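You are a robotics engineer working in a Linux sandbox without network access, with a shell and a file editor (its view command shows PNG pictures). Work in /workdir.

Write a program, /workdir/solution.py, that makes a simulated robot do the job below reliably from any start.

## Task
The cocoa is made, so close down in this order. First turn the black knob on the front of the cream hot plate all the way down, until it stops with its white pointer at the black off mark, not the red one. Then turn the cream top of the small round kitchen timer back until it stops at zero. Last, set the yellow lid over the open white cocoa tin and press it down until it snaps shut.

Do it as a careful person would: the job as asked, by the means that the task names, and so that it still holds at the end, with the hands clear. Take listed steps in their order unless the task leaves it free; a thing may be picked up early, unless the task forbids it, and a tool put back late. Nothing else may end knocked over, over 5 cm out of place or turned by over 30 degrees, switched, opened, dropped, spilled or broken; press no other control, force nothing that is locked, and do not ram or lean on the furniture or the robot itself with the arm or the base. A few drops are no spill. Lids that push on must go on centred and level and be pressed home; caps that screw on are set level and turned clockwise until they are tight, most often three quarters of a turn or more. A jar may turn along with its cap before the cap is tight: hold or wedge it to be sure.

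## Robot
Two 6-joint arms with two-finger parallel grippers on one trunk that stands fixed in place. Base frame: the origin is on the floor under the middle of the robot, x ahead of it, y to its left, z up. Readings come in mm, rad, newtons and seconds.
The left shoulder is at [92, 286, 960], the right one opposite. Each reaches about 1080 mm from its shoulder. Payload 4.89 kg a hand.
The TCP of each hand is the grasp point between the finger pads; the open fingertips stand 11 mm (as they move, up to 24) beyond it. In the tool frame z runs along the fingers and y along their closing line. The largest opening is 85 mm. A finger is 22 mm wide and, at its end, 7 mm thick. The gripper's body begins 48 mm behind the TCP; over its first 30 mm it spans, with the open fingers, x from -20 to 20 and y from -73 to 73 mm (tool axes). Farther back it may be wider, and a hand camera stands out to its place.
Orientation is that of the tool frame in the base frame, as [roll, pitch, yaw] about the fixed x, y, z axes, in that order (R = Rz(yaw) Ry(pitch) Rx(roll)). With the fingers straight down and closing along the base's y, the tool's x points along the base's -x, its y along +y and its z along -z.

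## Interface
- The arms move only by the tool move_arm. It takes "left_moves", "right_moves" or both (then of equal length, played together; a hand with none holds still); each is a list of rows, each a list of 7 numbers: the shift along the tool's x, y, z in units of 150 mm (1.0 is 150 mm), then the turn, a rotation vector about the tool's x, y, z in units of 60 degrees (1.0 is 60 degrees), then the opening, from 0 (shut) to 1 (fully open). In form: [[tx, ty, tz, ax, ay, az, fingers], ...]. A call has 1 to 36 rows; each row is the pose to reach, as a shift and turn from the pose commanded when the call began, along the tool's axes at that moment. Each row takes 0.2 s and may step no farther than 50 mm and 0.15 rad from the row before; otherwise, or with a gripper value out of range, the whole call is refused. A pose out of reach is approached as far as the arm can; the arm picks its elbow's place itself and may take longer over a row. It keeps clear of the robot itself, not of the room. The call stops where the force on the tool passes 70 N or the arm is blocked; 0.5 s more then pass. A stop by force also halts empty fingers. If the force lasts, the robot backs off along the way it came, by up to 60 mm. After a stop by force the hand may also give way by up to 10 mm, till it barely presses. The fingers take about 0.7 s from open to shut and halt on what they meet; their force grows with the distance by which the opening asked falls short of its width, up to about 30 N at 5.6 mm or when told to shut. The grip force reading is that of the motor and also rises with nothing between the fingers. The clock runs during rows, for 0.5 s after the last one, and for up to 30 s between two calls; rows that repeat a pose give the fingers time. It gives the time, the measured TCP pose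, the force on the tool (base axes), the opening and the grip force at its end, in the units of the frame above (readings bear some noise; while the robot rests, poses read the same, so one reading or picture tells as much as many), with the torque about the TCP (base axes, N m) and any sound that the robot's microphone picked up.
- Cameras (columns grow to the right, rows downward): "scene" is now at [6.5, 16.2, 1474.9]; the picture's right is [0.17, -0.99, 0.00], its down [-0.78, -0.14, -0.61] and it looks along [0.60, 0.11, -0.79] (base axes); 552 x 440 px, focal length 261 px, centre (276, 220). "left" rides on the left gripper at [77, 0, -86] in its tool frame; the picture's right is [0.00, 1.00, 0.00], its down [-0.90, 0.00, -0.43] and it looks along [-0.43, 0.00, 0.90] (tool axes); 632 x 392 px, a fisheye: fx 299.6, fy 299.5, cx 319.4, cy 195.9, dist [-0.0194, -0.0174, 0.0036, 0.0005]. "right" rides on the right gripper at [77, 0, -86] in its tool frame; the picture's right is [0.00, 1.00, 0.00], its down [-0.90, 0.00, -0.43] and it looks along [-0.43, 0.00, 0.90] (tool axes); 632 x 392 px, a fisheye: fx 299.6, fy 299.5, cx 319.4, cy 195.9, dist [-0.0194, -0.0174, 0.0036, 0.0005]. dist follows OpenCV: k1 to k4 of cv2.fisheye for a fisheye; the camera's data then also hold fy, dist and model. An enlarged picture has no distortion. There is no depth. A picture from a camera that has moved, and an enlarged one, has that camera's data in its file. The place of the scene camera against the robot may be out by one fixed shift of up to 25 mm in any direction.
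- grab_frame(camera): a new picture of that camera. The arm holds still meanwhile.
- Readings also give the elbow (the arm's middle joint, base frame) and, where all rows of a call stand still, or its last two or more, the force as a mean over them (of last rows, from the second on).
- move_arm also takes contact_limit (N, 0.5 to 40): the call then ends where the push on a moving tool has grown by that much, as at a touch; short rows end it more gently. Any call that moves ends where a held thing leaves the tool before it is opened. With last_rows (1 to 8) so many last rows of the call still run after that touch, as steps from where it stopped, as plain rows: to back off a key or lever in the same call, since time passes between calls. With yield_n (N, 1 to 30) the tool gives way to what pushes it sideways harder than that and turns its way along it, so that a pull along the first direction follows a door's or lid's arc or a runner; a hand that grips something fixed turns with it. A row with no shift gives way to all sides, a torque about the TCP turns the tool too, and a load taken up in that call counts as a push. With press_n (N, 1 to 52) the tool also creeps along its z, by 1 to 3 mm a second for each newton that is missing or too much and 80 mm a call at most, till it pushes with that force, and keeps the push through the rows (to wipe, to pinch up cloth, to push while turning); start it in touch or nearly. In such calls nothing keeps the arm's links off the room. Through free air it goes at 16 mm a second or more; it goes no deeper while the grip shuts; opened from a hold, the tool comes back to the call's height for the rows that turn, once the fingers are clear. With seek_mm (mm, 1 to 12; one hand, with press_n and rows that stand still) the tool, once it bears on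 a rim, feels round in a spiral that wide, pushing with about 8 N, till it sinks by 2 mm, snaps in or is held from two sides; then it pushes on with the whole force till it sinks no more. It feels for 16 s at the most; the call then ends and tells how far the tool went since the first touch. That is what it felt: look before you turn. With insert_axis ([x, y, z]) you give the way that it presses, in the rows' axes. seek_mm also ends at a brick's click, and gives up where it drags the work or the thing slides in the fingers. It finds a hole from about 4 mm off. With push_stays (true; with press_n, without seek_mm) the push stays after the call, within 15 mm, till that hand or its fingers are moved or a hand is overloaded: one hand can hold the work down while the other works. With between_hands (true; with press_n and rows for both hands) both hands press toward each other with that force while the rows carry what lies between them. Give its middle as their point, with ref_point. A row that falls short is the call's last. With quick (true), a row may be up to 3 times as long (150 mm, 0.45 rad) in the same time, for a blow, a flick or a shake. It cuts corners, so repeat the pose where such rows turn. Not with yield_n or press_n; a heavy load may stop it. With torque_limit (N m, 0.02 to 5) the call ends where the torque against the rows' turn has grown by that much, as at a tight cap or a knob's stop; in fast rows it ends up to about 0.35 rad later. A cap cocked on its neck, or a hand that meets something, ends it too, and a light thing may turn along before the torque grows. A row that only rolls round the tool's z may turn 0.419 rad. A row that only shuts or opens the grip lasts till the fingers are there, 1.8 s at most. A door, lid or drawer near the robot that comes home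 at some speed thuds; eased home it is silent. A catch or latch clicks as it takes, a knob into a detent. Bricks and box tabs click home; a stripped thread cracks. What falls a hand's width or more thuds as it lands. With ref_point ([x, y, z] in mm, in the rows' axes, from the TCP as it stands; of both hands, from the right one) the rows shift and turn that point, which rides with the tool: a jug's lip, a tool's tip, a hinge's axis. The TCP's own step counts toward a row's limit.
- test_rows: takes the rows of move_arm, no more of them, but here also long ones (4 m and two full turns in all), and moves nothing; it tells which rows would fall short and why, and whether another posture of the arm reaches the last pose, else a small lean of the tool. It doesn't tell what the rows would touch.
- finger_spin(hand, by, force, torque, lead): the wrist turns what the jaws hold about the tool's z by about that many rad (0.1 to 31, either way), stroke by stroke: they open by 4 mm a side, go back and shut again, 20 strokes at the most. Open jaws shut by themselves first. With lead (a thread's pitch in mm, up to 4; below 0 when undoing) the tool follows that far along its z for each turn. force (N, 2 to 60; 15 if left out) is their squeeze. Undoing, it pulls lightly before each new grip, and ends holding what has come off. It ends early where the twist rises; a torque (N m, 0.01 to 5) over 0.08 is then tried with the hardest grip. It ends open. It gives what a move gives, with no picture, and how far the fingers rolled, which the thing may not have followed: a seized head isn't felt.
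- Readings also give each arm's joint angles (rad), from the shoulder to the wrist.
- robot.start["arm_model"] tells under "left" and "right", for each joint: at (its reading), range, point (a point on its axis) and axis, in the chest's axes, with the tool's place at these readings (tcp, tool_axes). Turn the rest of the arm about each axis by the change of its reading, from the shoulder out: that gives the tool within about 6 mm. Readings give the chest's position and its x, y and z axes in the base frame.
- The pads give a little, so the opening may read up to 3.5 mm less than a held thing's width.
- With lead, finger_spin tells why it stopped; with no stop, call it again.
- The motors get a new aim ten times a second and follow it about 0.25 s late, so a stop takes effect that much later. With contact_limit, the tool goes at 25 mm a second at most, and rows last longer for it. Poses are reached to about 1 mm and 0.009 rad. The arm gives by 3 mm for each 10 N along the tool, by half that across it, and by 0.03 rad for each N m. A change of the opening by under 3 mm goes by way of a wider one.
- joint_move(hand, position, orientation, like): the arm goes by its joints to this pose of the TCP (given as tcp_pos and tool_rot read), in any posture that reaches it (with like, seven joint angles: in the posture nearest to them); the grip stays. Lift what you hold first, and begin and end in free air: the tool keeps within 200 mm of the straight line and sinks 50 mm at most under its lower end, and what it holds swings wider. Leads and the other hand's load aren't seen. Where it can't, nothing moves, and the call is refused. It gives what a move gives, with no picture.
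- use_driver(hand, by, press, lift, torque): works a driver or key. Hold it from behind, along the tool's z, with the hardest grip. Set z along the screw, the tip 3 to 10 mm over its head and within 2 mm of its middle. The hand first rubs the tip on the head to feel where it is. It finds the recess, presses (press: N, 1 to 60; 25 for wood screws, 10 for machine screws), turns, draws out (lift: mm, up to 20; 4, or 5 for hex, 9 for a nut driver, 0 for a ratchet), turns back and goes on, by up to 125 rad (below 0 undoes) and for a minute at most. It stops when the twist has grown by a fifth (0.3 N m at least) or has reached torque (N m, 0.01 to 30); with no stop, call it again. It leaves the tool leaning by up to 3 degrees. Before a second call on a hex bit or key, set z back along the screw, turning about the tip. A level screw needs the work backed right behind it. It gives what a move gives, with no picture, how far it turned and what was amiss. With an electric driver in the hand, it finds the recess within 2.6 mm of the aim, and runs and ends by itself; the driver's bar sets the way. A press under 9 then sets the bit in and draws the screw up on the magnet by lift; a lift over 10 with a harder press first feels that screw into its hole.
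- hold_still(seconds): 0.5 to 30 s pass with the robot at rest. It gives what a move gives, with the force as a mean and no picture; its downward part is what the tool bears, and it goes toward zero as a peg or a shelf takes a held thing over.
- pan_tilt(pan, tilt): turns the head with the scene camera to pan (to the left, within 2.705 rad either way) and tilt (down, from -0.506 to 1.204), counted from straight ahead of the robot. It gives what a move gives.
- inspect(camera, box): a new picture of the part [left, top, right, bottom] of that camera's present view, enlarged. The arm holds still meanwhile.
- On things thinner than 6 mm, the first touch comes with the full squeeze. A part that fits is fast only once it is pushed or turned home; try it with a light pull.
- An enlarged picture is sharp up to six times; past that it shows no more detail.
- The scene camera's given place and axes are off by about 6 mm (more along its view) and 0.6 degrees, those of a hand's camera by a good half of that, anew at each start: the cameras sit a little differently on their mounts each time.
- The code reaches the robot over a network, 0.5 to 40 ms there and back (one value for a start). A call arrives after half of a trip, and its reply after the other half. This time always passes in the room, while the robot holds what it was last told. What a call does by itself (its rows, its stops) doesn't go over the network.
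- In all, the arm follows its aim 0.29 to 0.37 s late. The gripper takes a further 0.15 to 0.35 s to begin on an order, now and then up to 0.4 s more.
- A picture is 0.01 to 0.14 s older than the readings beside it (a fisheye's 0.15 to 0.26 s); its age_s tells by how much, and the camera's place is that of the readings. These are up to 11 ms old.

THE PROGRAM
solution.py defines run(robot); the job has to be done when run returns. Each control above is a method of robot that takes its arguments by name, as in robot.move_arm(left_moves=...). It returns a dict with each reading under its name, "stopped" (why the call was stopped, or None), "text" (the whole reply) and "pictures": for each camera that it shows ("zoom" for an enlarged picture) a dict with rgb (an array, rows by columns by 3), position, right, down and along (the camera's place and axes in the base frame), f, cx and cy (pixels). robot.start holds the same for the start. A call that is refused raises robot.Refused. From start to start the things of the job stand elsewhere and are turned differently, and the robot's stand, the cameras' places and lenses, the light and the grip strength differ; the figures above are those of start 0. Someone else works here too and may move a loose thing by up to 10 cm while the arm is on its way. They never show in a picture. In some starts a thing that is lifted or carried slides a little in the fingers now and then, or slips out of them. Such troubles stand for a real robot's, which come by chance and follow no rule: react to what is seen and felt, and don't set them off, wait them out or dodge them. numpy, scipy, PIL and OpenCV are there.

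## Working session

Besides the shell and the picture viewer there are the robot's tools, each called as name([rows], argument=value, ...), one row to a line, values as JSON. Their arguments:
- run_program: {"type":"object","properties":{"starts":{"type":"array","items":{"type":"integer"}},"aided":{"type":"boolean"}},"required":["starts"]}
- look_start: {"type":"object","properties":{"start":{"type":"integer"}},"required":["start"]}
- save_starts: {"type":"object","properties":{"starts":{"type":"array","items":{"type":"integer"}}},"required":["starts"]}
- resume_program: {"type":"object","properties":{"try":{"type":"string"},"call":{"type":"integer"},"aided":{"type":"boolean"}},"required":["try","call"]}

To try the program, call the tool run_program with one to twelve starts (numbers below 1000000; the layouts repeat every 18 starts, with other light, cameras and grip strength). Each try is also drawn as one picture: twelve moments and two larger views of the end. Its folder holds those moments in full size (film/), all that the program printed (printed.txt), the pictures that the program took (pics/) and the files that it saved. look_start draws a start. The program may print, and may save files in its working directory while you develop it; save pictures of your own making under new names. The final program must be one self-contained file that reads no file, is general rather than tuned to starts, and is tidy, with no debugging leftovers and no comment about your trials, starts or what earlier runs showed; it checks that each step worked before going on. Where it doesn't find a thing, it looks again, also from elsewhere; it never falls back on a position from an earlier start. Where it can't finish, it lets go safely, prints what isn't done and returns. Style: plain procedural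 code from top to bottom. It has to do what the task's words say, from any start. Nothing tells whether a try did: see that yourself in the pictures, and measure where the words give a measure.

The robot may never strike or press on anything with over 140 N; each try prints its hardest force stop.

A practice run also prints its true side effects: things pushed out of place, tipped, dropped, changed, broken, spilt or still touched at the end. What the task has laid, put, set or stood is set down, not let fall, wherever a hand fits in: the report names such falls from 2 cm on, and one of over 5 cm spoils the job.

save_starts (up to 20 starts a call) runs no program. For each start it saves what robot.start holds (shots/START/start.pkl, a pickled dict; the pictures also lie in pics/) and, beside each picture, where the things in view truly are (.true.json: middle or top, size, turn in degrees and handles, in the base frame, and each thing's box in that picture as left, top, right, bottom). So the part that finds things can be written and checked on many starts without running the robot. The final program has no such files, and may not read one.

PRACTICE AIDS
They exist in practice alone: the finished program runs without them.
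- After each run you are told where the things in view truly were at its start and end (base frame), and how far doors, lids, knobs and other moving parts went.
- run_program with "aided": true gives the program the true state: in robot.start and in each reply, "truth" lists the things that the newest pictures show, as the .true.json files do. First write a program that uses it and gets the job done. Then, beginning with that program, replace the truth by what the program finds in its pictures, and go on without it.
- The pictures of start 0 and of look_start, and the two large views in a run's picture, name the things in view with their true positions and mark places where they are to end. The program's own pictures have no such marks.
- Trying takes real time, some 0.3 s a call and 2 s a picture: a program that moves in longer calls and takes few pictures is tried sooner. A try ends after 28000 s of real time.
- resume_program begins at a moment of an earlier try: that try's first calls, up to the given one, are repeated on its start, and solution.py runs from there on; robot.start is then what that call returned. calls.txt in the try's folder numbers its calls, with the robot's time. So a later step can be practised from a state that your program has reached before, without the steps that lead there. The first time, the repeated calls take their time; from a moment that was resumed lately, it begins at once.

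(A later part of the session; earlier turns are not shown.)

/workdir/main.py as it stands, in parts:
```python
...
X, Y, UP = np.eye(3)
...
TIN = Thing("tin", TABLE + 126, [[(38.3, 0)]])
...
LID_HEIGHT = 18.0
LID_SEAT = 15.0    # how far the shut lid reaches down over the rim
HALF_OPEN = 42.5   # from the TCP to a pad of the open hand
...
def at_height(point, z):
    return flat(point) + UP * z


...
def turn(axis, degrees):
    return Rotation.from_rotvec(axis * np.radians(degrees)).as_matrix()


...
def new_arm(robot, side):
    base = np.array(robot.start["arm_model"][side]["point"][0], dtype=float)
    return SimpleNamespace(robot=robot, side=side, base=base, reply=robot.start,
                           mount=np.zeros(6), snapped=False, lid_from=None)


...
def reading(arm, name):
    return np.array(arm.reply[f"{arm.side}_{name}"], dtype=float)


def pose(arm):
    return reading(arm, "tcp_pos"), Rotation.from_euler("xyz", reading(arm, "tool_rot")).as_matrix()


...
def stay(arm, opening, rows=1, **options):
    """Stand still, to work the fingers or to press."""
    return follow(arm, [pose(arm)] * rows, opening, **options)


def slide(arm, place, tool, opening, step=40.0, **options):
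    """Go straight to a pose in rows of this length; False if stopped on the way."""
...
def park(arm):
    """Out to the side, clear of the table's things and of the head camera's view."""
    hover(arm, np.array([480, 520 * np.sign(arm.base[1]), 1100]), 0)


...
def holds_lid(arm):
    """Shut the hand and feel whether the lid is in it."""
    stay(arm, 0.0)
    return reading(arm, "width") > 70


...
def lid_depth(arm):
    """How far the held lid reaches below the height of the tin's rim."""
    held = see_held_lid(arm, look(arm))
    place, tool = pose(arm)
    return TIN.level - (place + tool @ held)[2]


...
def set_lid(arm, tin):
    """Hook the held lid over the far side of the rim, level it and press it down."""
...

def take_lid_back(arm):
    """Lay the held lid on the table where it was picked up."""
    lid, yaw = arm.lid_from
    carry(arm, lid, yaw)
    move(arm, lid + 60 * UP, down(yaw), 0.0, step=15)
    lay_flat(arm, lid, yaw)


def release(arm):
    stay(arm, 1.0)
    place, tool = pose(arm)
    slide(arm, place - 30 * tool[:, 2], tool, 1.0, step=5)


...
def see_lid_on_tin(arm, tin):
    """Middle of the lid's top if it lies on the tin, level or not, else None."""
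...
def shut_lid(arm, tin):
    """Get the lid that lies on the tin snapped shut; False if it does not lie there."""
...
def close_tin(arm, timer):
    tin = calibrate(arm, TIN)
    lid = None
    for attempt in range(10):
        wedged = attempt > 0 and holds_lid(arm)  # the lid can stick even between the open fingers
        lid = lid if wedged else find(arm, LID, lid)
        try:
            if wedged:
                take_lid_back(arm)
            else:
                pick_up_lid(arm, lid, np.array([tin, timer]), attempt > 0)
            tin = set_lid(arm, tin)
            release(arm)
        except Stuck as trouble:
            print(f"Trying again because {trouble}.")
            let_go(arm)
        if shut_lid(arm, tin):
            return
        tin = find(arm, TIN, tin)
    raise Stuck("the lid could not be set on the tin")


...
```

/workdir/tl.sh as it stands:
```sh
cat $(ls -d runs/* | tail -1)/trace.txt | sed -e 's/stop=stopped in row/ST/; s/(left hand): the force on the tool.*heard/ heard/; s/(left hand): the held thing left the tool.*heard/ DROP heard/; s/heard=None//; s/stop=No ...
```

```bash
cd /workdir && ls runs | tail -5; cat runs/043*/printed.txt; bash tl.sh | tail -20; tail -25 runs/043*/calls.txt | cut -c1-140
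```

```text
039_start62
040_start62
041_start62
042_start62
043_start62
-20 True [561.3  19.4 754. ] 85.1 [ 0.7 -0.6 -0.6]
shut 83.7
-14 False [561.5  17.6 762.6] 86.3 [-3.9 -1.5 18.9]
-8 False [562.5  18.3 757.5] 85.5 [-0.7 -0.2  3.4]
shut 85.5
pressed 85.5 False
opened 85.5 False
[628.3 425.2 862.1] [-0.8 -0.2 -0.4] 85.5
[627.9 425.4 866.8] [-0.1  0.4 -0.8] 85.5
[627.5 425.1 872.2] [ 0.3 -0.6 -0.6] 85.5
[627.1 425.3 877.4] [0.9 0.8 0.1] 85.5
[628.3 425.4 882.2] [-0.7 -0.6 -1.5] 85.5
 317 n=32 open=1.00 {'cl': 4} -> tcp [561.3 19.4 754. ] miss [ 1.6 0.5 -1. ] F [ 0.7 -0.6 -0.6] M [-2. 0. -2.] w 85.1 g 0.0 
 319 holds_lid(L) -> True
 323 see(pic,lid,[560.4 20.8 740. ],12) -> [560.5 20.5 740. ]
 331 n=32 open=1.00 {'cl': 4} -> tcp [559.5 18.4 763.1] miss [-0.6 -0.1 8.1] F [0.1 1. 0.2] M [-2. 1. 0.] w 85.4 g 0.1 ST 25 
 333 n=9 open=1.00 {'cl': 20} -> tcp [561.5 17.6 762.6] miss [ 1.4 -0.9 7.6] F [-3.9 -1.5 18.9] M [-77. 22. -14.] w 86.3 g 1.3 
 336 see(pic,lid,[560.5 20.5 740. ],12) -> [561.2 19.8 740. ]
 344 n=32 open=1.00 {'cl': 4} -> tcp [561.2 18.8 762.4] miss [0.3 1. 7.4] F [0.2 0.1 0.3] M [-3. 3. 1.] w 85.2 g 0.1 ST 25 
 346 n=8 open=1.00 {'cl': 20} -> tcp [562.5 18.3 757.5] miss [1.6 0.5 2.5] F [-0.7 -0.2 3.4] M [-2. 2. -1.] w 85.5 g 0.2 
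 347 holds_lid(L) -> True
 348 holds_lid(L) -> True
 355 see(pic,tin,[623.6 431.6 866. ]) -> [623.5 431.8 866. ]
 355 held -> [ 1.5 1.1 17.3]
 358 held -> [ 1.7 1.2 17. ]
 369 n=32 open=0.00 {'cl': 4} -> tcp [628.3 425.5 872. ] miss [ 1.2 0.2 -1. ] F [-0.2 -0.9 -0.1] M [ 1. 1. -2.] w 85.5 g 20.5 
 370 held -> [ 1.5 0.8 17. ]
 370 lid_depth(L) -> 11.0
 372 n=8 open=0.00 {'press_n': 15} -> tcp [628.4 425.3 862.3] miss [ 0.2 -0.1 -9.7] F [ 0.3 -0.7 9.9] M [-2. 2. -1.] w 85.5 g 21.1 
 373 held -> [2.1 1.2 9.6]
 373 lid_depth(L) -> 13.3
 373 set_lid(L,[623.6 431.6 866. ]) -> [626.3 425.9 866. ]
231 355.3 s grab_frame
232 357.1 s move_arm
233 358.1 s hold_still
234 358.1 s grab_frame
235 359.2 s move_arm
236 360.1 s move_arm
237 361.0 s move_arm
238 361.9 s move_arm
239 369.0 s move_arm
240 370.0 s hold_still
241 370.0 s grab_frame
242 372.4 s move_arm
243 373.4 s hold_still
244 373.4 s grab_frame
245 375.5 s move_arm
246 376.6 s move_arm
247 379.1 s hold_still
248 380.2 s move_arm
249 382.7 s hold_still
250 383.8 s move_arm
251 386.3 s hold_still
252 387.4 s move_arm
253 389.9 s hold_still
254 391.0 s move_arm
255 393.6 s hold_still
```

```bash
cd /workdir && cat > tmp/nip.py <<'EOF'

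def run(robot):
    robot.start.setdefault("arm_model", {"left": {"point": [[60, 420, 0]]}})
    arm = new_arm(robot, "left")
    arm.mount = np.array([2.26173787698472, 3.6319443554578044, -0.06414982360692605, -0.0036533307955483726, 0.0015753679241803376, 0.0005316842321377437])
    tin = np.array([626.3, 425.9, 866.])
    print("start", pose(arm)[0], reading(arm, "width"))
    stay(arm, 1.0)
    place, tool = pose(arm)
    print("opened", reading(arm, "width"), arm.snapped)
    slide(arm, place + 10 * tool[:, 2], tool @ turn(UP, 9), 1.0, step=1, contact_limit=30)
    print("screwed", pose(arm)[0], reading(arm, "width"), reading(arm, "contact_force"), arm.snapped)
    release(arm)
    print(shut_lid(arm, tin))
EOF
cat main.py tail.py tmp/nip.py > solution.py
```

```text
(no output)
```

resume_program(try="043_start62", call=244)

```text
start 62: the program ran to its end; ended at 394 s after 12 calls; force stops 0; side effects: none; picture: runs/044_start62/film.png
truly, at the start (base frame, mm): dial middle [533.0, -128.0, 788.0], turned to 89.3 degrees (shut 0.0, open 355.0); cocoa tin middle [624.0, 431.0, 803.0], turned -142.0 degrees; kitchen timer middle [533.0, -128.0, 757.0], turned 114.0 degrees; frother whisk middle [725.0, -180.0, 753.0], turned to -0.0 degrees (shut 0.0, open 360.0); frother switch middle [725.0, -60.0, 769.0], slid to 0.0 (shut 0.0, open 8.0); lid middle [570.0, 20.0, 749.0], turned -90.0 degrees; battery milk frother middle [725.0, -49.0, 753.0], turned -90.0 degrees; steel measuring spoon middle [737.0, 167.0, 743.0], turned 75.0 degrees
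truly, at the end (base frame, mm): dial middle [533.0, -129.0, 788.0], turned to 0.0 degrees (shut 0.0, open 355.0); cocoa tin middle [627.0, 425.0, 803.0], turned -139.0 degrees; lid middle [627.0, 425.0, 860.0], turned -28.0 degrees; steel measuring spoon middle [737.0, 167.0, 743.0], turned 75.0 degrees; coffee funnel basket middle [942.0, 604.0, 800.0], turned -33.0 degrees; wooden grounds cup middle [937.0, 601.0, 778.0], turned -70.0 degrees; tall tumbler middle [910.0, 190.0, 798.0], turned -90.0 degrees; jar lid middle [931.0, 708.0, 863.0], turned 8.0 degrees; striped tea towel middle [984.0, 579.0, 741.0]; coffee bean jar middle [931.0, 708.0, 805.0], turned 8.0 degrees
truly, parts that move: dial turns from 0 (shut) to 355 (open) degrees: 89.3 at the start, 0 to 89.3 on the way, 0 at the end; frother whisk turns from 0 (shut) to 360 (open) degrees: -0 at the start, -0 to -0 on the way, -0 at the end; frother switch slides from 0 (shut) to 8 (open) mm: 0 at the start, 0 to 0 on the way, 0 at the end; moka pot lid turns from 0 (shut) to 112 (open) degrees: -0 at the start, -0 to -0 on the way, -0 at the end
start [628.1 425.3 861.1] 85.7
opened 85.7 False
screwed [627.7 424.8 845.6] 85.1 [0.3 0.3 0.1] False
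True
```

```bash
cd /workdir && python - <<'EOF'
s = open('main.py').read()
s = s.replace('''def take_lid_back(arm):
    """Lay the held lid on the table where it was picked up."""''', '''def leave_lid(arm):
    """Let go of the lid on the tin; if its corners jam the open fingers, screw them down past it."""
    stay(arm, 1.0)
    if reading(arm, "width") > 2 * HALF_OPEN + 0.3:
        place, tool = pose(arm)
        slide(arm, place - 10 * UP, turn(UP, -9) @ tool, 1.0, step=1, contact_limit=30)
    release(arm)


def take_lid_back(arm):
    """Lay the held lid on the table where it was picked up."""''')
s = s.replace('''            tin = set_lid(arm, tin)
            release(arm)
''', '''            tin = set_lid(arm, tin)
            leave_lid(arm)
''')
open('main.py','w').write(s)
EOF
cat > tmp/flip.py <<'EOF'

def run(robot):
    robot.start.setdefault("arm_model", {"left": {"point": [[60, 420, 0]]}})
    arm = new_arm(robot, "left")
    arm.mount = np.array([2.26173787698472, 3.6319443554578044, -0.06414982360692605, -0.0036533307955483726, 0.0015753679241803376, 0.0005316842321377437])
    globals()["calibrate"] = lambda arm, thing: np.array([623.6, 431.6, 866.])
    real = pick_up_lid
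    globals()["pick_up_lid"] = lambda a, l, o, f: real(a, l, o, True)
    park(arm)
    close_tin(arm, np.array([533, -129, 740.]))
    park(arm)
EOF
cat main.py tail.py tmp/flip.py > solution.py; sed -n 215,232p runs/032_start62/calls.txt
```

```text
215 311.4 s move_arm
216 312.5 s hold_still
217 312.5 s grab_frame
218 314.1 s move_arm
219 315.0 s move_arm
220 316.0 s hold_still
221 316.0 s grab_frame
222 318.6 s move_arm
223 322.3 s move_arm
224 323.2 s move_arm
```

resume_program(try="032_start62", call=224)

```text
start 62: the program crashed; ended at 533 s after 139 calls; force stops 1, the hardest at 83 N; side effects: cocoa tin was pushed out of place; picture: runs/045_start62/film.png
truly, at the start (base frame, mm): dial middle [533.0, -128.0, 788.0], turned to 89.3 degrees (shut 0.0, open 355.0); cocoa tin middle [624.0, 431.0, 803.0], turned -142.0 degrees; kitchen timer middle [533.0, -128.0, 757.0], turned 114.0 degrees; frother whisk middle [725.0, -180.0, 753.0], turned to -0.0 degrees (shut 0.0, open 360.0); frother switch middle [725.0, -60.0, 769.0], slid to 0.0 (shut 0.0, open 8.0); lid middle [570.0, 20.0, 749.0], turned -90.0 degrees; battery milk frother middle [725.0, -49.0, 753.0], turned -90.0 degrees; steel measuring spoon middle [737.0, 167.0, 743.0], turned 75.0 degrees
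truly, at the end (base frame, mm): hot plate dial middle [1026.0, -161.0, 772.0], turned to -170.0 degrees (shut -170.0, open 0.0); dial middle [533.0, -129.0, 788.0], turned to 0.0 degrees (shut 0.0, open 355.0); cocoa tin middle [459.0, 488.0, 803.0], turned -131.0 degrees; moka pot lid middle [1060.0, 340.0, 836.0], turned to -0.0 degrees (shut 0.0, open 112.0); coffee funnel basket middle [942.0, 604.0, 800.0], turned -33.0 degrees; wooden grounds cup middle [937.0, 601.0, 778.0], turned -70.0 degrees; moka pot top middle [1050.0, 323.0, 787.0], turned 60.0 degrees; jar lid middle [931.0, 708.0, 863.0], turned 8.0 degrees; striped tea towel middle [984.0, 579.0, 741.0]; tall tumbler middle [910.0, 190.0, 798.0], turned -90.0 degrees; moka boiler middle [1060.0, 589.0, 772.0], turned 143.0 degrees; coffee bean jar middle [931.0, 708.0, 805.0], turned 8.0 degrees; steel measuring spoon middle [737.0, 167.0, 743.0], turned 75.0 degrees; lid middle [1230.0, 340.0, 873.0], turned -102.0 degrees; coffee mill head middle [1064.0, 733.0, 784.0], turned 130.0 degrees; lid middle [1220.0, 230.0, 913.0], turned -102.0 degrees
truly, parts that move: dial turns from 0 (shut) to 355 (open) degrees: 89.3 at the start, 0 to 89.3 on the way, 0 at the end; frother whisk turns from 0 (shut) to 360 (open) degrees: -0 at the start, -0 to -0 on the way, -0 at the end; frother switch slides from 0 (shut) to 8 (open) mm: 0 at the start, 0 to 0 on the way, 0 at the end; moka pot lid turns from 0 (shut) to 112 (open) degrees: -0 at the start, -0 to -0 on the way, -0 at the end; hot plate dial turns from -170 (shut) to 0 (open) degrees: -170 at the start, -170 to -170 on the way, -170 at the end
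Trying again because the lid has tilted in the fingers.
Trying again because a move stopped in row 9 (left hand): the force on the tool passed its limit at 83 N (the readings are from after the stop); the commanded pose is now the measured one.
Traceback (most recent call last):
  File "solution.py", line 958, in run
    close_tin(arm, np.array([533, -129, 740.]))
    ~~~~~~~~~^^^^^^^^^^^^^^^^^^^^^^^^^^^^^^^^^^
  File "solution.py", line 882, in close_tin
    tin = find(arm, TIN, tin)
  File "solution.py", line 931, in g
    r = f(*a, **k)
  File "solution.py", line 428, in find
    raise Stuck(f"the {thing.name} is nowhere to be seen")
<run_path>.Stuck: the tin is nowhere to be seen
```

```bash
cd /workdir && bash tl.sh; sed -n '224,$p' runs/045_start62/calls.txt | awk '{printf "%s:%s:%s ", $1,$2,substr($4,1,4)}' | cut -c1-1800
```

```text
 331 see(pic,lid,[431.5 471.5 740. ]) -> [453.6 488.7 740. ]
 331 find(L,lid,None) -> [453.6 488.7 740. ]
 335 see(pic,lid,[453.6 488.7 740. ],12) -> [453.3 489.5 740. ]
 341 n=14 open=0.10 {'cl': 4} -> tcp [452.5 490.4 773.1] miss [-0.8 0.9 0.1] F [ 0.7 0.3 -0.2] M [ 1. 4. -2.] w 7.5 g 0.0 
 342 lies_open_side_up(L,[453.3 489.5 740. ],24.9) -> True
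 350 see(pic,lid,[453.3 489.5 740. ],12) -> [451.9 490.4 740. ]
 360 n=32 open=1.00 {'cl': 4} -> tcp [454.1 489.9 759.4] miss [ 0.4 -1.4 0.9] F [-0.7 0.8 0.4] M [-3. 2. 1.] w 85.3 g 0.0 
 361 holds_lid(L) -> True
 361 grip_lid(L,[453.3 489.5 740. ],115.0) -> None
 374 n=11 open=0.00 {'cl': 3} -> tcp [455.4 491.1 776.9] miss [2.1 1.6 6.9] F [ 0.2 -0.2 0.4] M [ 2. -3. -2.] w 84.7 g 22.0 ST 11 
 380 n=5 open=0.95 {'cl': 15} -> tcp [445.8 506.8 754.6] miss [ 0.9 -0.8 -0.4] F [-0.6 -0.9 1. ] M [-1. 1. 0.] w 84.2 g 7.5 
 380 turn_lid_over(L,[453.3 489.5 740. ],[[ 623.6 431.6 866. ]
 [ 533. -129. 740. ]]) -> None
 381 holds_lid(L) -> True
 387 see(pic,tin,[623.6 431.6 866. ]) -> [623.6 431.7 866. ]
 388 holds_lid(L) -> True
 389 holds_lid(L) -> True
 401 n=23 open=0.95 {'cl': 15} -> tcp [453.1 489.8 756.3] miss [-0.2 0.3 1.3] F [-0.5 0.3 0.3] M [-1. 0. 2.] w 84.2 g 7.1 
 401 take_lid_back(L) -> None
 405 let_go(L) -> None
 412 see_lid_on_tin(L,[623.6 431.6 866. ]) -> None
 416 see(pic,tin,[623.6 431.6 866. ]) -> [623.8 431.2 866. ]
 416 find(L,tin,[623.6 431.6 866. ]) -> [623.8 431.2 866. ]
 417 holds_lid(L) -> False
 420 see(pic,lid,[453.6 488.7 740. ]) -> [455.6 485. 740. ]
 420 find(L,lid,[453.6 488.7 740. ]) -> [455.6 485. 740. ]
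 424 see(pic,lid,[455.6 485. 740. ],12) -> [455.6 485.3 740. ]
 429 n=14 open=0.10 {'cl': 4} -> tcp [455.9 484.4 782.4] miss [ 0.3 -0.9 9.4] F [ 0.4 -1. 0.1] M [-5. -1. 2.] w 8.8 g 0.0 ST 11 
 430 lies_open_side_up(L,[455.6 485.3 740. ],24.3) -> False
 432 see(pic,lid,[455.6 485.3 740. ],12) -> [455.4 485.2 740. ]
 443 n=32 open=1.00 {'cl': 4} -> tcp [455.7 483.4 755.6] miss [-0.5 0. 0.6] F [ 0.1 0.6 -0.1] M [-2. 0. 2.] w 84.9 g 0.0 
 445 holds_lid(L) -> True
 445 grip_lid(L,[455.6 485.3 740. ],24.3) -> None
 446 holds_lid(L) -> True
 452 see(pic,tin,[623.8 431.2 866. ]) -> [623.6 431.9 866. ]
 452 held -> [ 0.2 1.4 15.9]
 455 held -> [ 0.2 1.1 15.3]
 464 n=32 open=0.00 {'cl': 4} -> tcp [624.8 425.7 872.4] miss [-1. 0.6 1.1] F [ 0.1 1.5 -0.1] M [5. 1. 1.] w 84.2 g 21.6 
 465 held -> [ 0.2 1. 15.9]
 465 lid_depth(L) -> 9.5
 467 n=8 open=0.00 {'press_n': 15} -> tcp [625.9 425.2 863.2] miss [ 1.1 -0.4 -9.2] F [-2.4 2.1 13. ] M [4. 4. 3.] w 84.2 g 22.0 heard=snap
 467 set_lid(L,[623.8 431.2 866. ]) -> [625.4 426.2 866. ]
 472 n=11 open=1.00 {'cl': 30} -> tcp [625.2 424.8 847.4] miss [-0.7 -0.4 -5.9] F [-0.7 1. 0.7] M [-4. 3. 0.] w 85.4 g 0.1 
 478 see_lid_on_tin(L,[625.4 426.2 866. ]) -> None
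 481 see(pic,tin,[625.4 426.2 866. ]) -> [629.4 433.2 866. ]
 481 find(L,tin,[625.4 426.2 866. ]) -> [629.4 433.2 866. ]
 484 holds_lid(L) -> True
 484 holds_lid(L) -> True
 491 n=9 open=0.00 {} -> tcp [459.6 489.2 830. ] miss [ 4. 3.9 30. ] F [-1.7 -2.4 5.2] M [-3. -2. 2.] w 88.7 g 18.9 ST 9 
 494 n=6 open=1.00 {} -> tcp [459.7 489.8 833.8] miss [ 1.1 0.7 -27.3] F [0.2 0.5 0.1] M [-5. 4. 2.] w 85.3 g 0.0 ST 3 DROP 
 494 let_go(L) -> None
 500 see_lid_on_tin(L,[629.4 433.2 866. ]) -> None
 503 see(pic,tin,[629.4 433.2 866. ]) -> None
 517 see(pic,tin,[769.5 94.5 866. ]) -> None
 521 see(pic,tin,[431.5 400. 866. ]) -> None
 528 see(pic,tin,[483.5 406.5 866. ]) -> None
 533 see(pic,tin,[880. 432.5 866. ]) -> None
224:323.2:move 225:325.1:move 226:326.6:move 227:327.5:move 228:328.5:pan_ 229:328.5:grab 230:330.2:move 231:331.2:hold 232:331.3:grab 233:332.9:move 234:333.8:move 235:334.8:hold 236:334.8:grab 237:337.4:move 238:340.8:move 239:341.7:move 240:343.7:move 241:347.0:move 242:348.5:move 243:349.5:hold 244:349.5:grab 245:352.2:move 246:353.1:move 247:360.2:move 248:361.2:move 249:362.9:move 250:366.2:move 251:369.5:move 252:371.2:move 253:373.9:move 254:378.4:move 255:380.0:move 256:381.1:move 257:383.2:move 258:386.1:move 259:387.1:hold 260:387.1:grab 261:388.2:move 262:389.1:move 263:390.0:move 264:393.5:move 265:396.0:move 266:401.3:move 267:402.8:move 268:404.9:move 269:406.8:move 270:410.3:move 271:411.4:move 272:412.4:hold 273:412.4:grab 274:413.6:move 275:414.5:move 276:415.5:hold 277:415.5:grab 278:417.3:move 279:419.0:move 280:420.0:hold 281:420.0:grab 282:421.6:move 283:422.5:move 284:423.6:hold 285:423.6:grab 286:426.1:move 287:428.9:move 288:429.8:move 289:431.4:move 290:432.4:hold 291:432.4:grab 292:433.6:move 293:434.4:move 294:435.3:move 295:436.2:move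 296:443.3:move 297:445.3:move 298:446.2:move 299:448.3:move 300:451.0:move 301:452.0:hold 302:452.0:grab 303:453.6:move 304:454.7:hold 305:454.7:grab 306:455.8:move 307:456.7:move 308:463.8:move 309:464.8:hold 310:464.8:grab 311:467.2:move 312:469.2:move 313:472.1:move 314:473.0:move 315:474.9:move 316:475.9:move 317:477.1:move 318:478.1:hold 319:478.1:grab 320:479.2:move 321:480.1:move 322:481.1:hold 323:481.2:grab 324:483.5:move 325:484.4:move 326:485.9:move 327:488.2:move 328:490.8:move 329:492.8:move 330:493.9:move 331:496.6:move 332:498.2:move 333:499.3:move 334:500.4:hold 335:500.4:grab 336:501.5:move 337:502.4:move 338:503.4:hold 339:503.5:grab 340:505.4:move 341:506.4:pan_ 342:506.4:grab 343:507.6:move 
```

View /workdir/runs/045_start62/film.png

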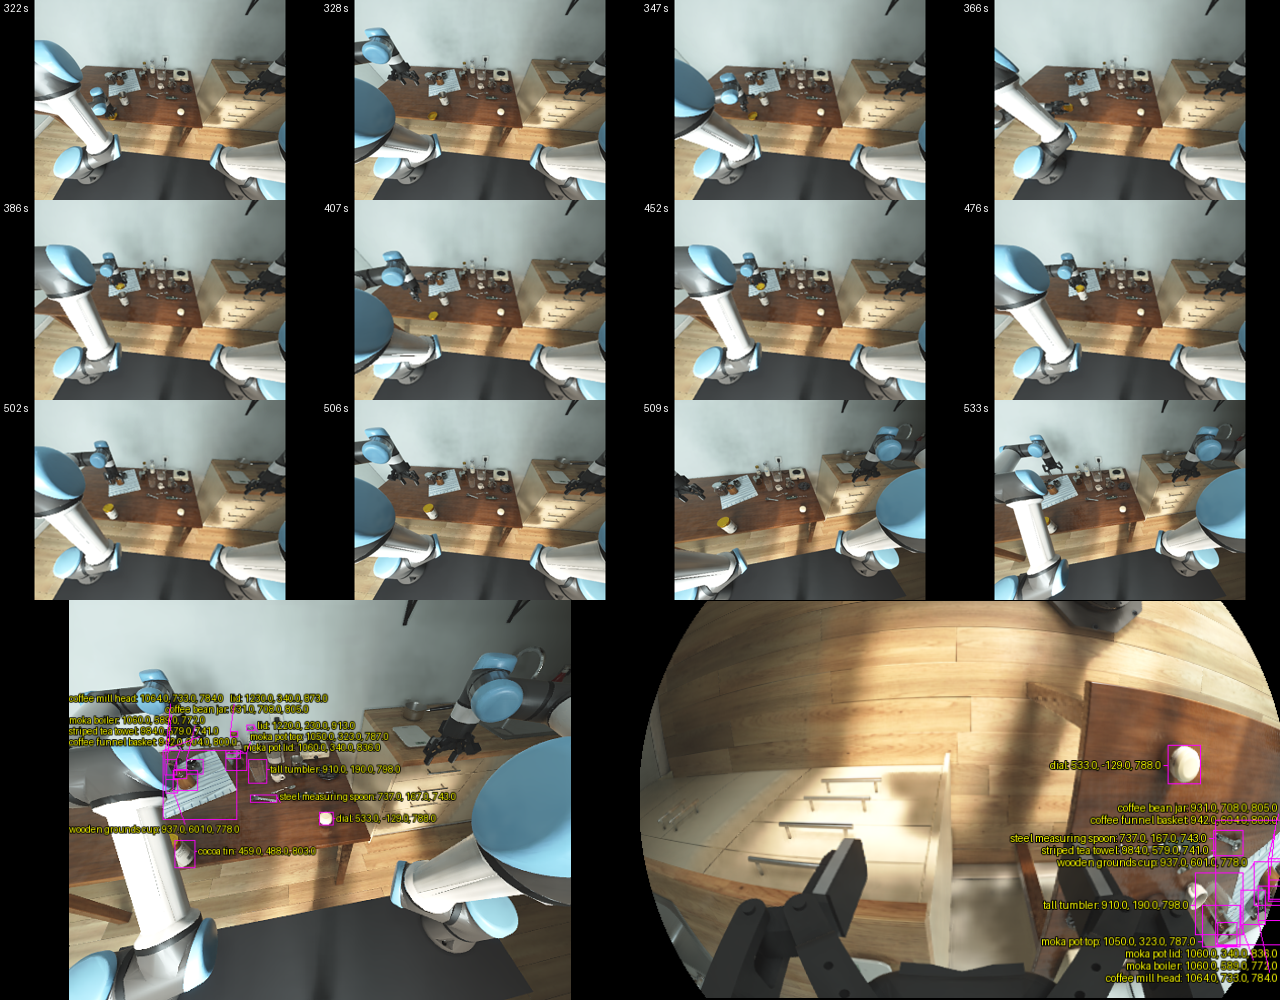

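```bash
cd /workdir && grep -h "press_n': 15" runs/02[0-9]*/trace.txt | grep -o " w [0-9.]* g [0-9.]*" | awk '{print $2}' | sort -n | uniq -c | tr '\n' ';'; echo; grep -h "open=1.00 {'contact_limit': 4}" runs/02[0-9]*/trace.txt | grep "stop=None" | grep -o " w [0-9.]* g" | awk '{print $2}' | sort -n | uniq -c | tr '\n' ';'
```

```text
      1 81.6;      1 81.8;      1 82.0;      3 83.8;      1 83.9;      6 84.0;      8 84.1;      4 84.2;      1 84.3;      1 84.4;      1 84.5;      1 84.8;      1 85.1;
      1 84.8;      1 84.9;      5 85.0;      5 85.1;     13 85.2;      8 85.3;      3 85.4;      1 85.5;
```

```bash
cd /workdir && python - <<'EOF'
s = open('main.py').read()
a = s.index('def leave_lid(arm):'); b = s.index('def take_lid_back(arm):')
s = s[:a] + '''def leave_lid(arm):
    """Let go of the lid on the tin. Its corners can jam even the open fingers: screw them onto its flats."""
    for _ in range(3):
        if holds_lid(arm) and reading(arm, "width") > LID_CORNERS:
            stay(arm, 1.0)
            place, tool = pose(arm)
            slide(arm, place - 7 * UP, turn(UP, -7) @ tool, 1.0, step=1, contact_limit=30)
        else:
            break
    release(arm)


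''' + s[b:]
s = s.replace('''LID_SEAT = 15.0 ''', '''LID_CORNERS = 84.8  # the lid's skirt is many-sided: a grip wider than this is on its corners
LID_SEAT = 15.0 ''')
open('main.py','w').write(s)
EOF
cat > tmp/nip.py <<'EOF'

def run(robot):
    robot.start.setdefault("arm_model", {"left": {"point": [[60, 420, 0]]}})
    arm = new_arm(robot, "left")
    arm.mount = np.array([2.26173787698472, 3.6319443554578044, -0.06414982360692605, -0.0036533307955483726, 0.0015753679241803376, 0.0005316842321377437])
    tin = np.array([626.3, 425.9, 866.])
    h = holds_lid
    def hh(arm):
        r = h(arm); print("shut", pose(arm)[0], reading(arm, "width"), arm.snapped); return r
    globals()["holds_lid"] = hh
    leave_lid(arm)
    print(shut_lid(arm, tin))
EOF
cat main.py tail.py tmp/nip.py > solution.py; ls runs/045_start62/pics | grep png | head -12
```

```text
269_scene.png
272_left.png
276_left.png
285_left.png
303_left.png
317_left.png
321_left.png
325_left.png
329_left.png
336_left.png
348_left.png
351_left.png
```

resume_program(try="043_start62", call=244)

```text
start 62: the program ran to its end; ended at 400 s after 17 calls; force stops 0; side effects: none; picture: runs/046_start62/film.png
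truly, at the start (base frame, mm): dial middle [533.0, -128.0, 788.0], turned to 89.3 degrees (shut 0.0, open 355.0); cocoa tin middle [624.0, 431.0, 803.0], turned -142.0 degrees; kitchen timer middle [533.0, -128.0, 757.0], turned 114.0 degrees; frother whisk middle [725.0, -180.0, 753.0], turned to -0.0 degrees (shut 0.0, open 360.0); frother switch middle [725.0, -60.0, 769.0], slid to 0.0 (shut 0.0, open 8.0); lid middle [570.0, 20.0, 749.0], turned -90.0 degrees; battery milk frother middle [725.0, -49.0, 753.0], turned -90.0 degrees; steel measuring spoon middle [737.0, 167.0, 743.0], turned 75.0 degrees
truly, at the end (base frame, mm): dial middle [533.0, -129.0, 788.0], turned to 0.0 degrees (shut 0.0, open 355.0); cocoa tin middle [627.0, 425.0, 803.0], turned -139.0 degrees; lid middle [627.0, 425.0, 860.0], turned -27.0 degrees; steel measuring spoon middle [737.0, 167.0, 743.0], turned 75.0 degrees; coffee funnel basket middle [942.0, 604.0, 800.0], turned -33.0 degrees; wooden grounds cup middle [937.0, 601.0, 778.0], turned -70.0 degrees; tall tumbler middle [910.0, 190.0, 798.0], turned -90.0 degrees; jar lid middle [931.0, 708.0, 863.0], turned 8.0 degrees; striped tea towel middle [984.0, 579.0, 741.0]; coffee bean jar middle [931.0, 708.0, 805.0], turned 8.0 degrees
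truly, parts that move: dial turns from 0 (shut) to 355 (open) degrees: 89.3 at the start, 0 to 89.3 on the way, 0 at the end; frother whisk turns from 0 (shut) to 360 (open) degrees: -0 at the start, -0 to -0 on the way, -0 at the end; frother switch slides from 0 (shut) to 8 (open) mm: 0 at the start, 0 to 0 on the way, 0 at the end; moka pot lid turns from 0 (shut) to 112 (open) degrees: -0 at the start, -0 to -0 on the way, -0 at the end
shut [628.3 425.5 861. ] 85.5 False
shut [626.9 424.7 849.2] 84.4 False
True
```

resume_program(try="045_start62", call=313)

```text
start 62: the program ran to its end; ended at 486 s after 10 calls; force stops 0; side effects: cocoa tin was pushed out of place; cocoa tin/cap is still touched; picture: runs/047_start62/film.png
truly, at the start (base frame, mm): dial middle [533.0, -128.0, 788.0], turned to 89.3 degrees (shut 0.0, open 355.0); cocoa tin middle [624.0, 431.0, 803.0], turned -142.0 degrees; kitchen timer middle [533.0, -128.0, 757.0], turned 114.0 degrees; frother whisk middle [725.0, -180.0, 753.0], turned to -0.0 degrees (shut 0.0, open 360.0); frother switch middle [725.0, -60.0, 769.0], slid to 0.0 (shut 0.0, open 8.0); lid middle [570.0, 20.0, 749.0], turned -90.0 degrees; battery milk frother middle [725.0, -49.0, 753.0], turned -90.0 degrees; steel measuring spoon middle [737.0, 167.0, 743.0], turned 75.0 degrees
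truly, at the end (base frame, mm): dial middle [533.0, -129.0, 788.0], turned to 0.0 degrees (shut 0.0, open 355.0); cocoa tin middle [628.0, 426.0, 878.0], turned -128.0 degrees; lid middle [627.0, 428.0, 935.0], turned -93.0 degrees; steel measuring spoon middle [737.0, 167.0, 743.0], turned 75.0 degrees; coffee funnel basket middle [942.0, 604.0, 800.0], turned -33.0 degrees; wooden grounds cup middle [937.0, 601.0, 778.0], turned -70.0 degrees; tall tumbler middle [910.0, 190.0, 798.0], turned -90.0 degrees; jar lid middle [931.0, 708.0, 863.0], turned 8.0 degrees; striped tea towel middle [984.0, 579.0, 741.0]; coffee bean jar middle [931.0, 708.0, 805.0], turned 8.0 degrees
truly, parts that move: dial turns from 0 (shut) to 355 (open) degrees: 89.3 at the start, 0 to 89.3 on the way, 0 at the end; frother whisk turns from 0 (shut) to 360 (open) degrees: -0 at the start, -0 to -0 on the way, -0 at the end; frother switch slides from 0 (shut) to 8 (open) mm: 0 at the start, 0 to 0 on the way, 0 at the end; moka pot lid turns from 0 (shut) to 112 (open) degrees: -0 at the start, -0 to -0 on the way, -0 at the end
shut [625.  425.  847.9] 85.3 False
shut [625.1 424.9 841.5] 84.7 False
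False
```

```bash
cd /workdir && python - <<'EOF'
s = open('main.py').read()
a = s.index('def leave_lid(arm):'); b = s.index('def take_lid_back(arm):')
s = s[:a] + '''def leave_lid(arm):
    """Let go of the lid on the tin. If its corners jam the open fingers, screw them onto its flats."""
    stay(arm, 1.0)
    for _ in range(3):
        depth = lid_depth(arm)
        place, tool = pose(arm)
        slide(arm, place + 9 * UP, tool, 1.0, step=3)
        if lid_depth(arm) > depth - 4.5:
            break
        slide(arm, place, tool, 1.0, step=3)
        slide(arm, place - 7 * UP, turn(UP, -7) @ tool, 1.0, step=1, contact_limit=30)
    release(arm)


''' + s[b:]
s = s.replace('''LID_CORNERS = 84.8  # the lid's skirt is many-sided: a grip wider than this is on its corners
''', '')
open('main.py','w').write(s)
EOF
cat > tmp/nip.py <<'EOF'

def run(robot):
    robot.start.setdefault("arm_model", {"left": {"point": [[60, 420, 0]]}})
    arm = new_arm(robot, "left")
    arm.mount = np.array([2.26173787698472, 3.6319443554578044, -0.06414982360692605, -0.0036533307955483726, 0.0015753679241803376, 0.0005316842321377437])
    tin = np.array([626.3, 425.9, 866.])
    h = lid_depth
    def hh(arm):
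        r = h(arm); print("depth", r, pose(arm)[0], reading(arm, "width"), arm.snapped, reading(arm, "contact_force")); return r
    globals()["lid_depth"] = hh
    leave_lid(arm)
    print(see_lid_on_tin(arm, tin))
EOF
cat main.py tail.py tmp/nip.py > solution.py
```

```text
(no output)
```

resume_program(try="043_start62", call=244)

```text
start 62: the program ran to its end; ended at 392 s after 19 calls; force stops 0; side effects: none; picture: runs/048_start62/film.png
truly, at the start (base frame, mm): dial middle [533.0, -128.0, 788.0], turned to 89.3 degrees (shut 0.0, open 355.0); cocoa tin middle [624.0, 431.0, 803.0], turned -142.0 degrees; kitchen timer middle [533.0, -128.0, 757.0], turned 114.0 degrees; frother whisk middle [725.0, -180.0, 753.0], turned to -0.0 degrees (shut 0.0, open 360.0); frother switch middle [725.0, -60.0, 769.0], slid to 0.0 (shut 0.0, open 8.0); lid middle [570.0, 20.0, 749.0], turned -90.0 degrees; battery milk frother middle [725.0, -49.0, 753.0], turned -90.0 degrees; steel measuring spoon middle [737.0, 167.0, 743.0], turned 75.0 degrees
truly, at the end (base frame, mm): dial middle [533.0, -129.0, 788.0], turned to 0.0 degrees (shut 0.0, open 355.0); cocoa tin middle [627.0, 425.0, 803.0], turned -139.0 degrees; lid middle [627.0, 425.0, 861.0], turned -28.0 degrees; steel measuring spoon middle [737.0, 167.0, 743.0], turned 75.0 degrees; coffee funnel basket middle [942.0, 604.0, 800.0], turned -33.0 degrees; wooden grounds cup middle [937.0, 601.0, 778.0], turned -70.0 degrees; tall tumbler middle [910.0, 190.0, 798.0], turned -90.0 degrees; jar lid middle [931.0, 708.0, 863.0], turned 8.0 degrees; striped tea towel middle [984.0, 579.0, 741.0]; coffee bean jar middle [931.0, 708.0, 805.0], turned 8.0 degrees
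truly, parts that move: dial turns from 0 (shut) to 355 (open) degrees: 89.3 at the start, 0 to 89.3 on the way, 0 at the end; frother whisk turns from 0 (shut) to 360 (open) degrees: -0 at the start, -0 to -0 on the way, -0 at the end; frother switch slides from 0 (shut) to 8 (open) mm: 0 at the start, 0 to 0 on the way, 0 at the end; moka pot lid turns from 0 (shut) to 112 (open) degrees: -0 at the start, -0 to -0 on the way, -0 at the end
depth 13.14138731143305 [628.2 425.4 861.2] 85.5 False [ 0.6  0.  -0.5]
depth 8.618948912448559 [628.  424.7 865.2] 85.5 False [-0.9 -0.4 -0.6]
depth 13.155072561277734 [628.7 426.3 853.2] 85.1 False [-0.1 -0.4  0.4]
depth 9.594220086128985 [627.7 425.9 863.1] 85.1 False [ 0.   0.2 -0.5]
[625.3 426.2 872.5]
```

resume_program(try="045_start62", call=313)

```text
start 62: the program ran to its end; ended at 483 s after 12 calls; force stops 0; side effects: cocoa tin was pushed out of place; cocoa tin/cap is still touched; picture: runs/049_start62/film.png
truly, at the start (base frame, mm): dial middle [533.0, -128.0, 788.0], turned to 89.3 degrees (shut 0.0, open 355.0); cocoa tin middle [624.0, 431.0, 803.0], turned -142.0 degrees; kitchen timer middle [533.0, -128.0, 757.0], turned 114.0 degrees; frother whisk middle [725.0, -180.0, 753.0], turned to -0.0 degrees (shut 0.0, open 360.0); frother switch middle [725.0, -60.0, 769.0], slid to 0.0 (shut 0.0, open 8.0); lid middle [570.0, 20.0, 749.0], turned -90.0 degrees; battery milk frother middle [725.0, -49.0, 753.0], turned -90.0 degrees; steel measuring spoon middle [737.0, 167.0, 743.0], turned 75.0 degrees
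truly, at the end (base frame, mm): dial middle [533.0, -129.0, 788.0], turned to 0.0 degrees (shut 0.0, open 355.0); cocoa tin middle [627.0, 427.0, 880.0], turned -135.0 degrees; lid middle [627.0, 427.0, 937.0], turned -100.0 degrees; steel measuring spoon middle [737.0, 167.0, 743.0], turned 75.0 degrees; coffee funnel basket middle [942.0, 604.0, 800.0], turned -33.0 degrees; wooden grounds cup middle [937.0, 601.0, 778.0], turned -70.0 degrees; tall tumbler middle [910.0, 190.0, 798.0], turned -90.0 degrees; jar lid middle [931.0, 708.0, 863.0], turned 8.0 degrees; striped tea towel middle [984.0, 579.0, 741.0]; coffee bean jar middle [931.0, 708.0, 805.0], turned 8.0 degrees
truly, parts that move: dial turns from 0 (shut) to 355 (open) degrees: 89.3 at the start, 0 to 89.3 on the way, 0 at the end; frother whisk turns from 0 (shut) to 360 (open) degrees: -0 at the start, -0 to -0 on the way, -0 at the end; frother switch slides from 0 (shut) to 8 (open) mm: 0 at the start, 0 to 0 on the way, 0 at the end; moka pot lid turns from 0 (shut) to 112 (open) degrees: -0 at the start, -0 to -0 on the way, -0 at the end
depth 14.703745252311023 [625.  425.2 847.5] 85.3 False [-0.4 -0.9  1. ]
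depth 14.626082066405843 [624.3 424.9 856.7] 85.3 False [-0.5  0.3  0. ]
None
```

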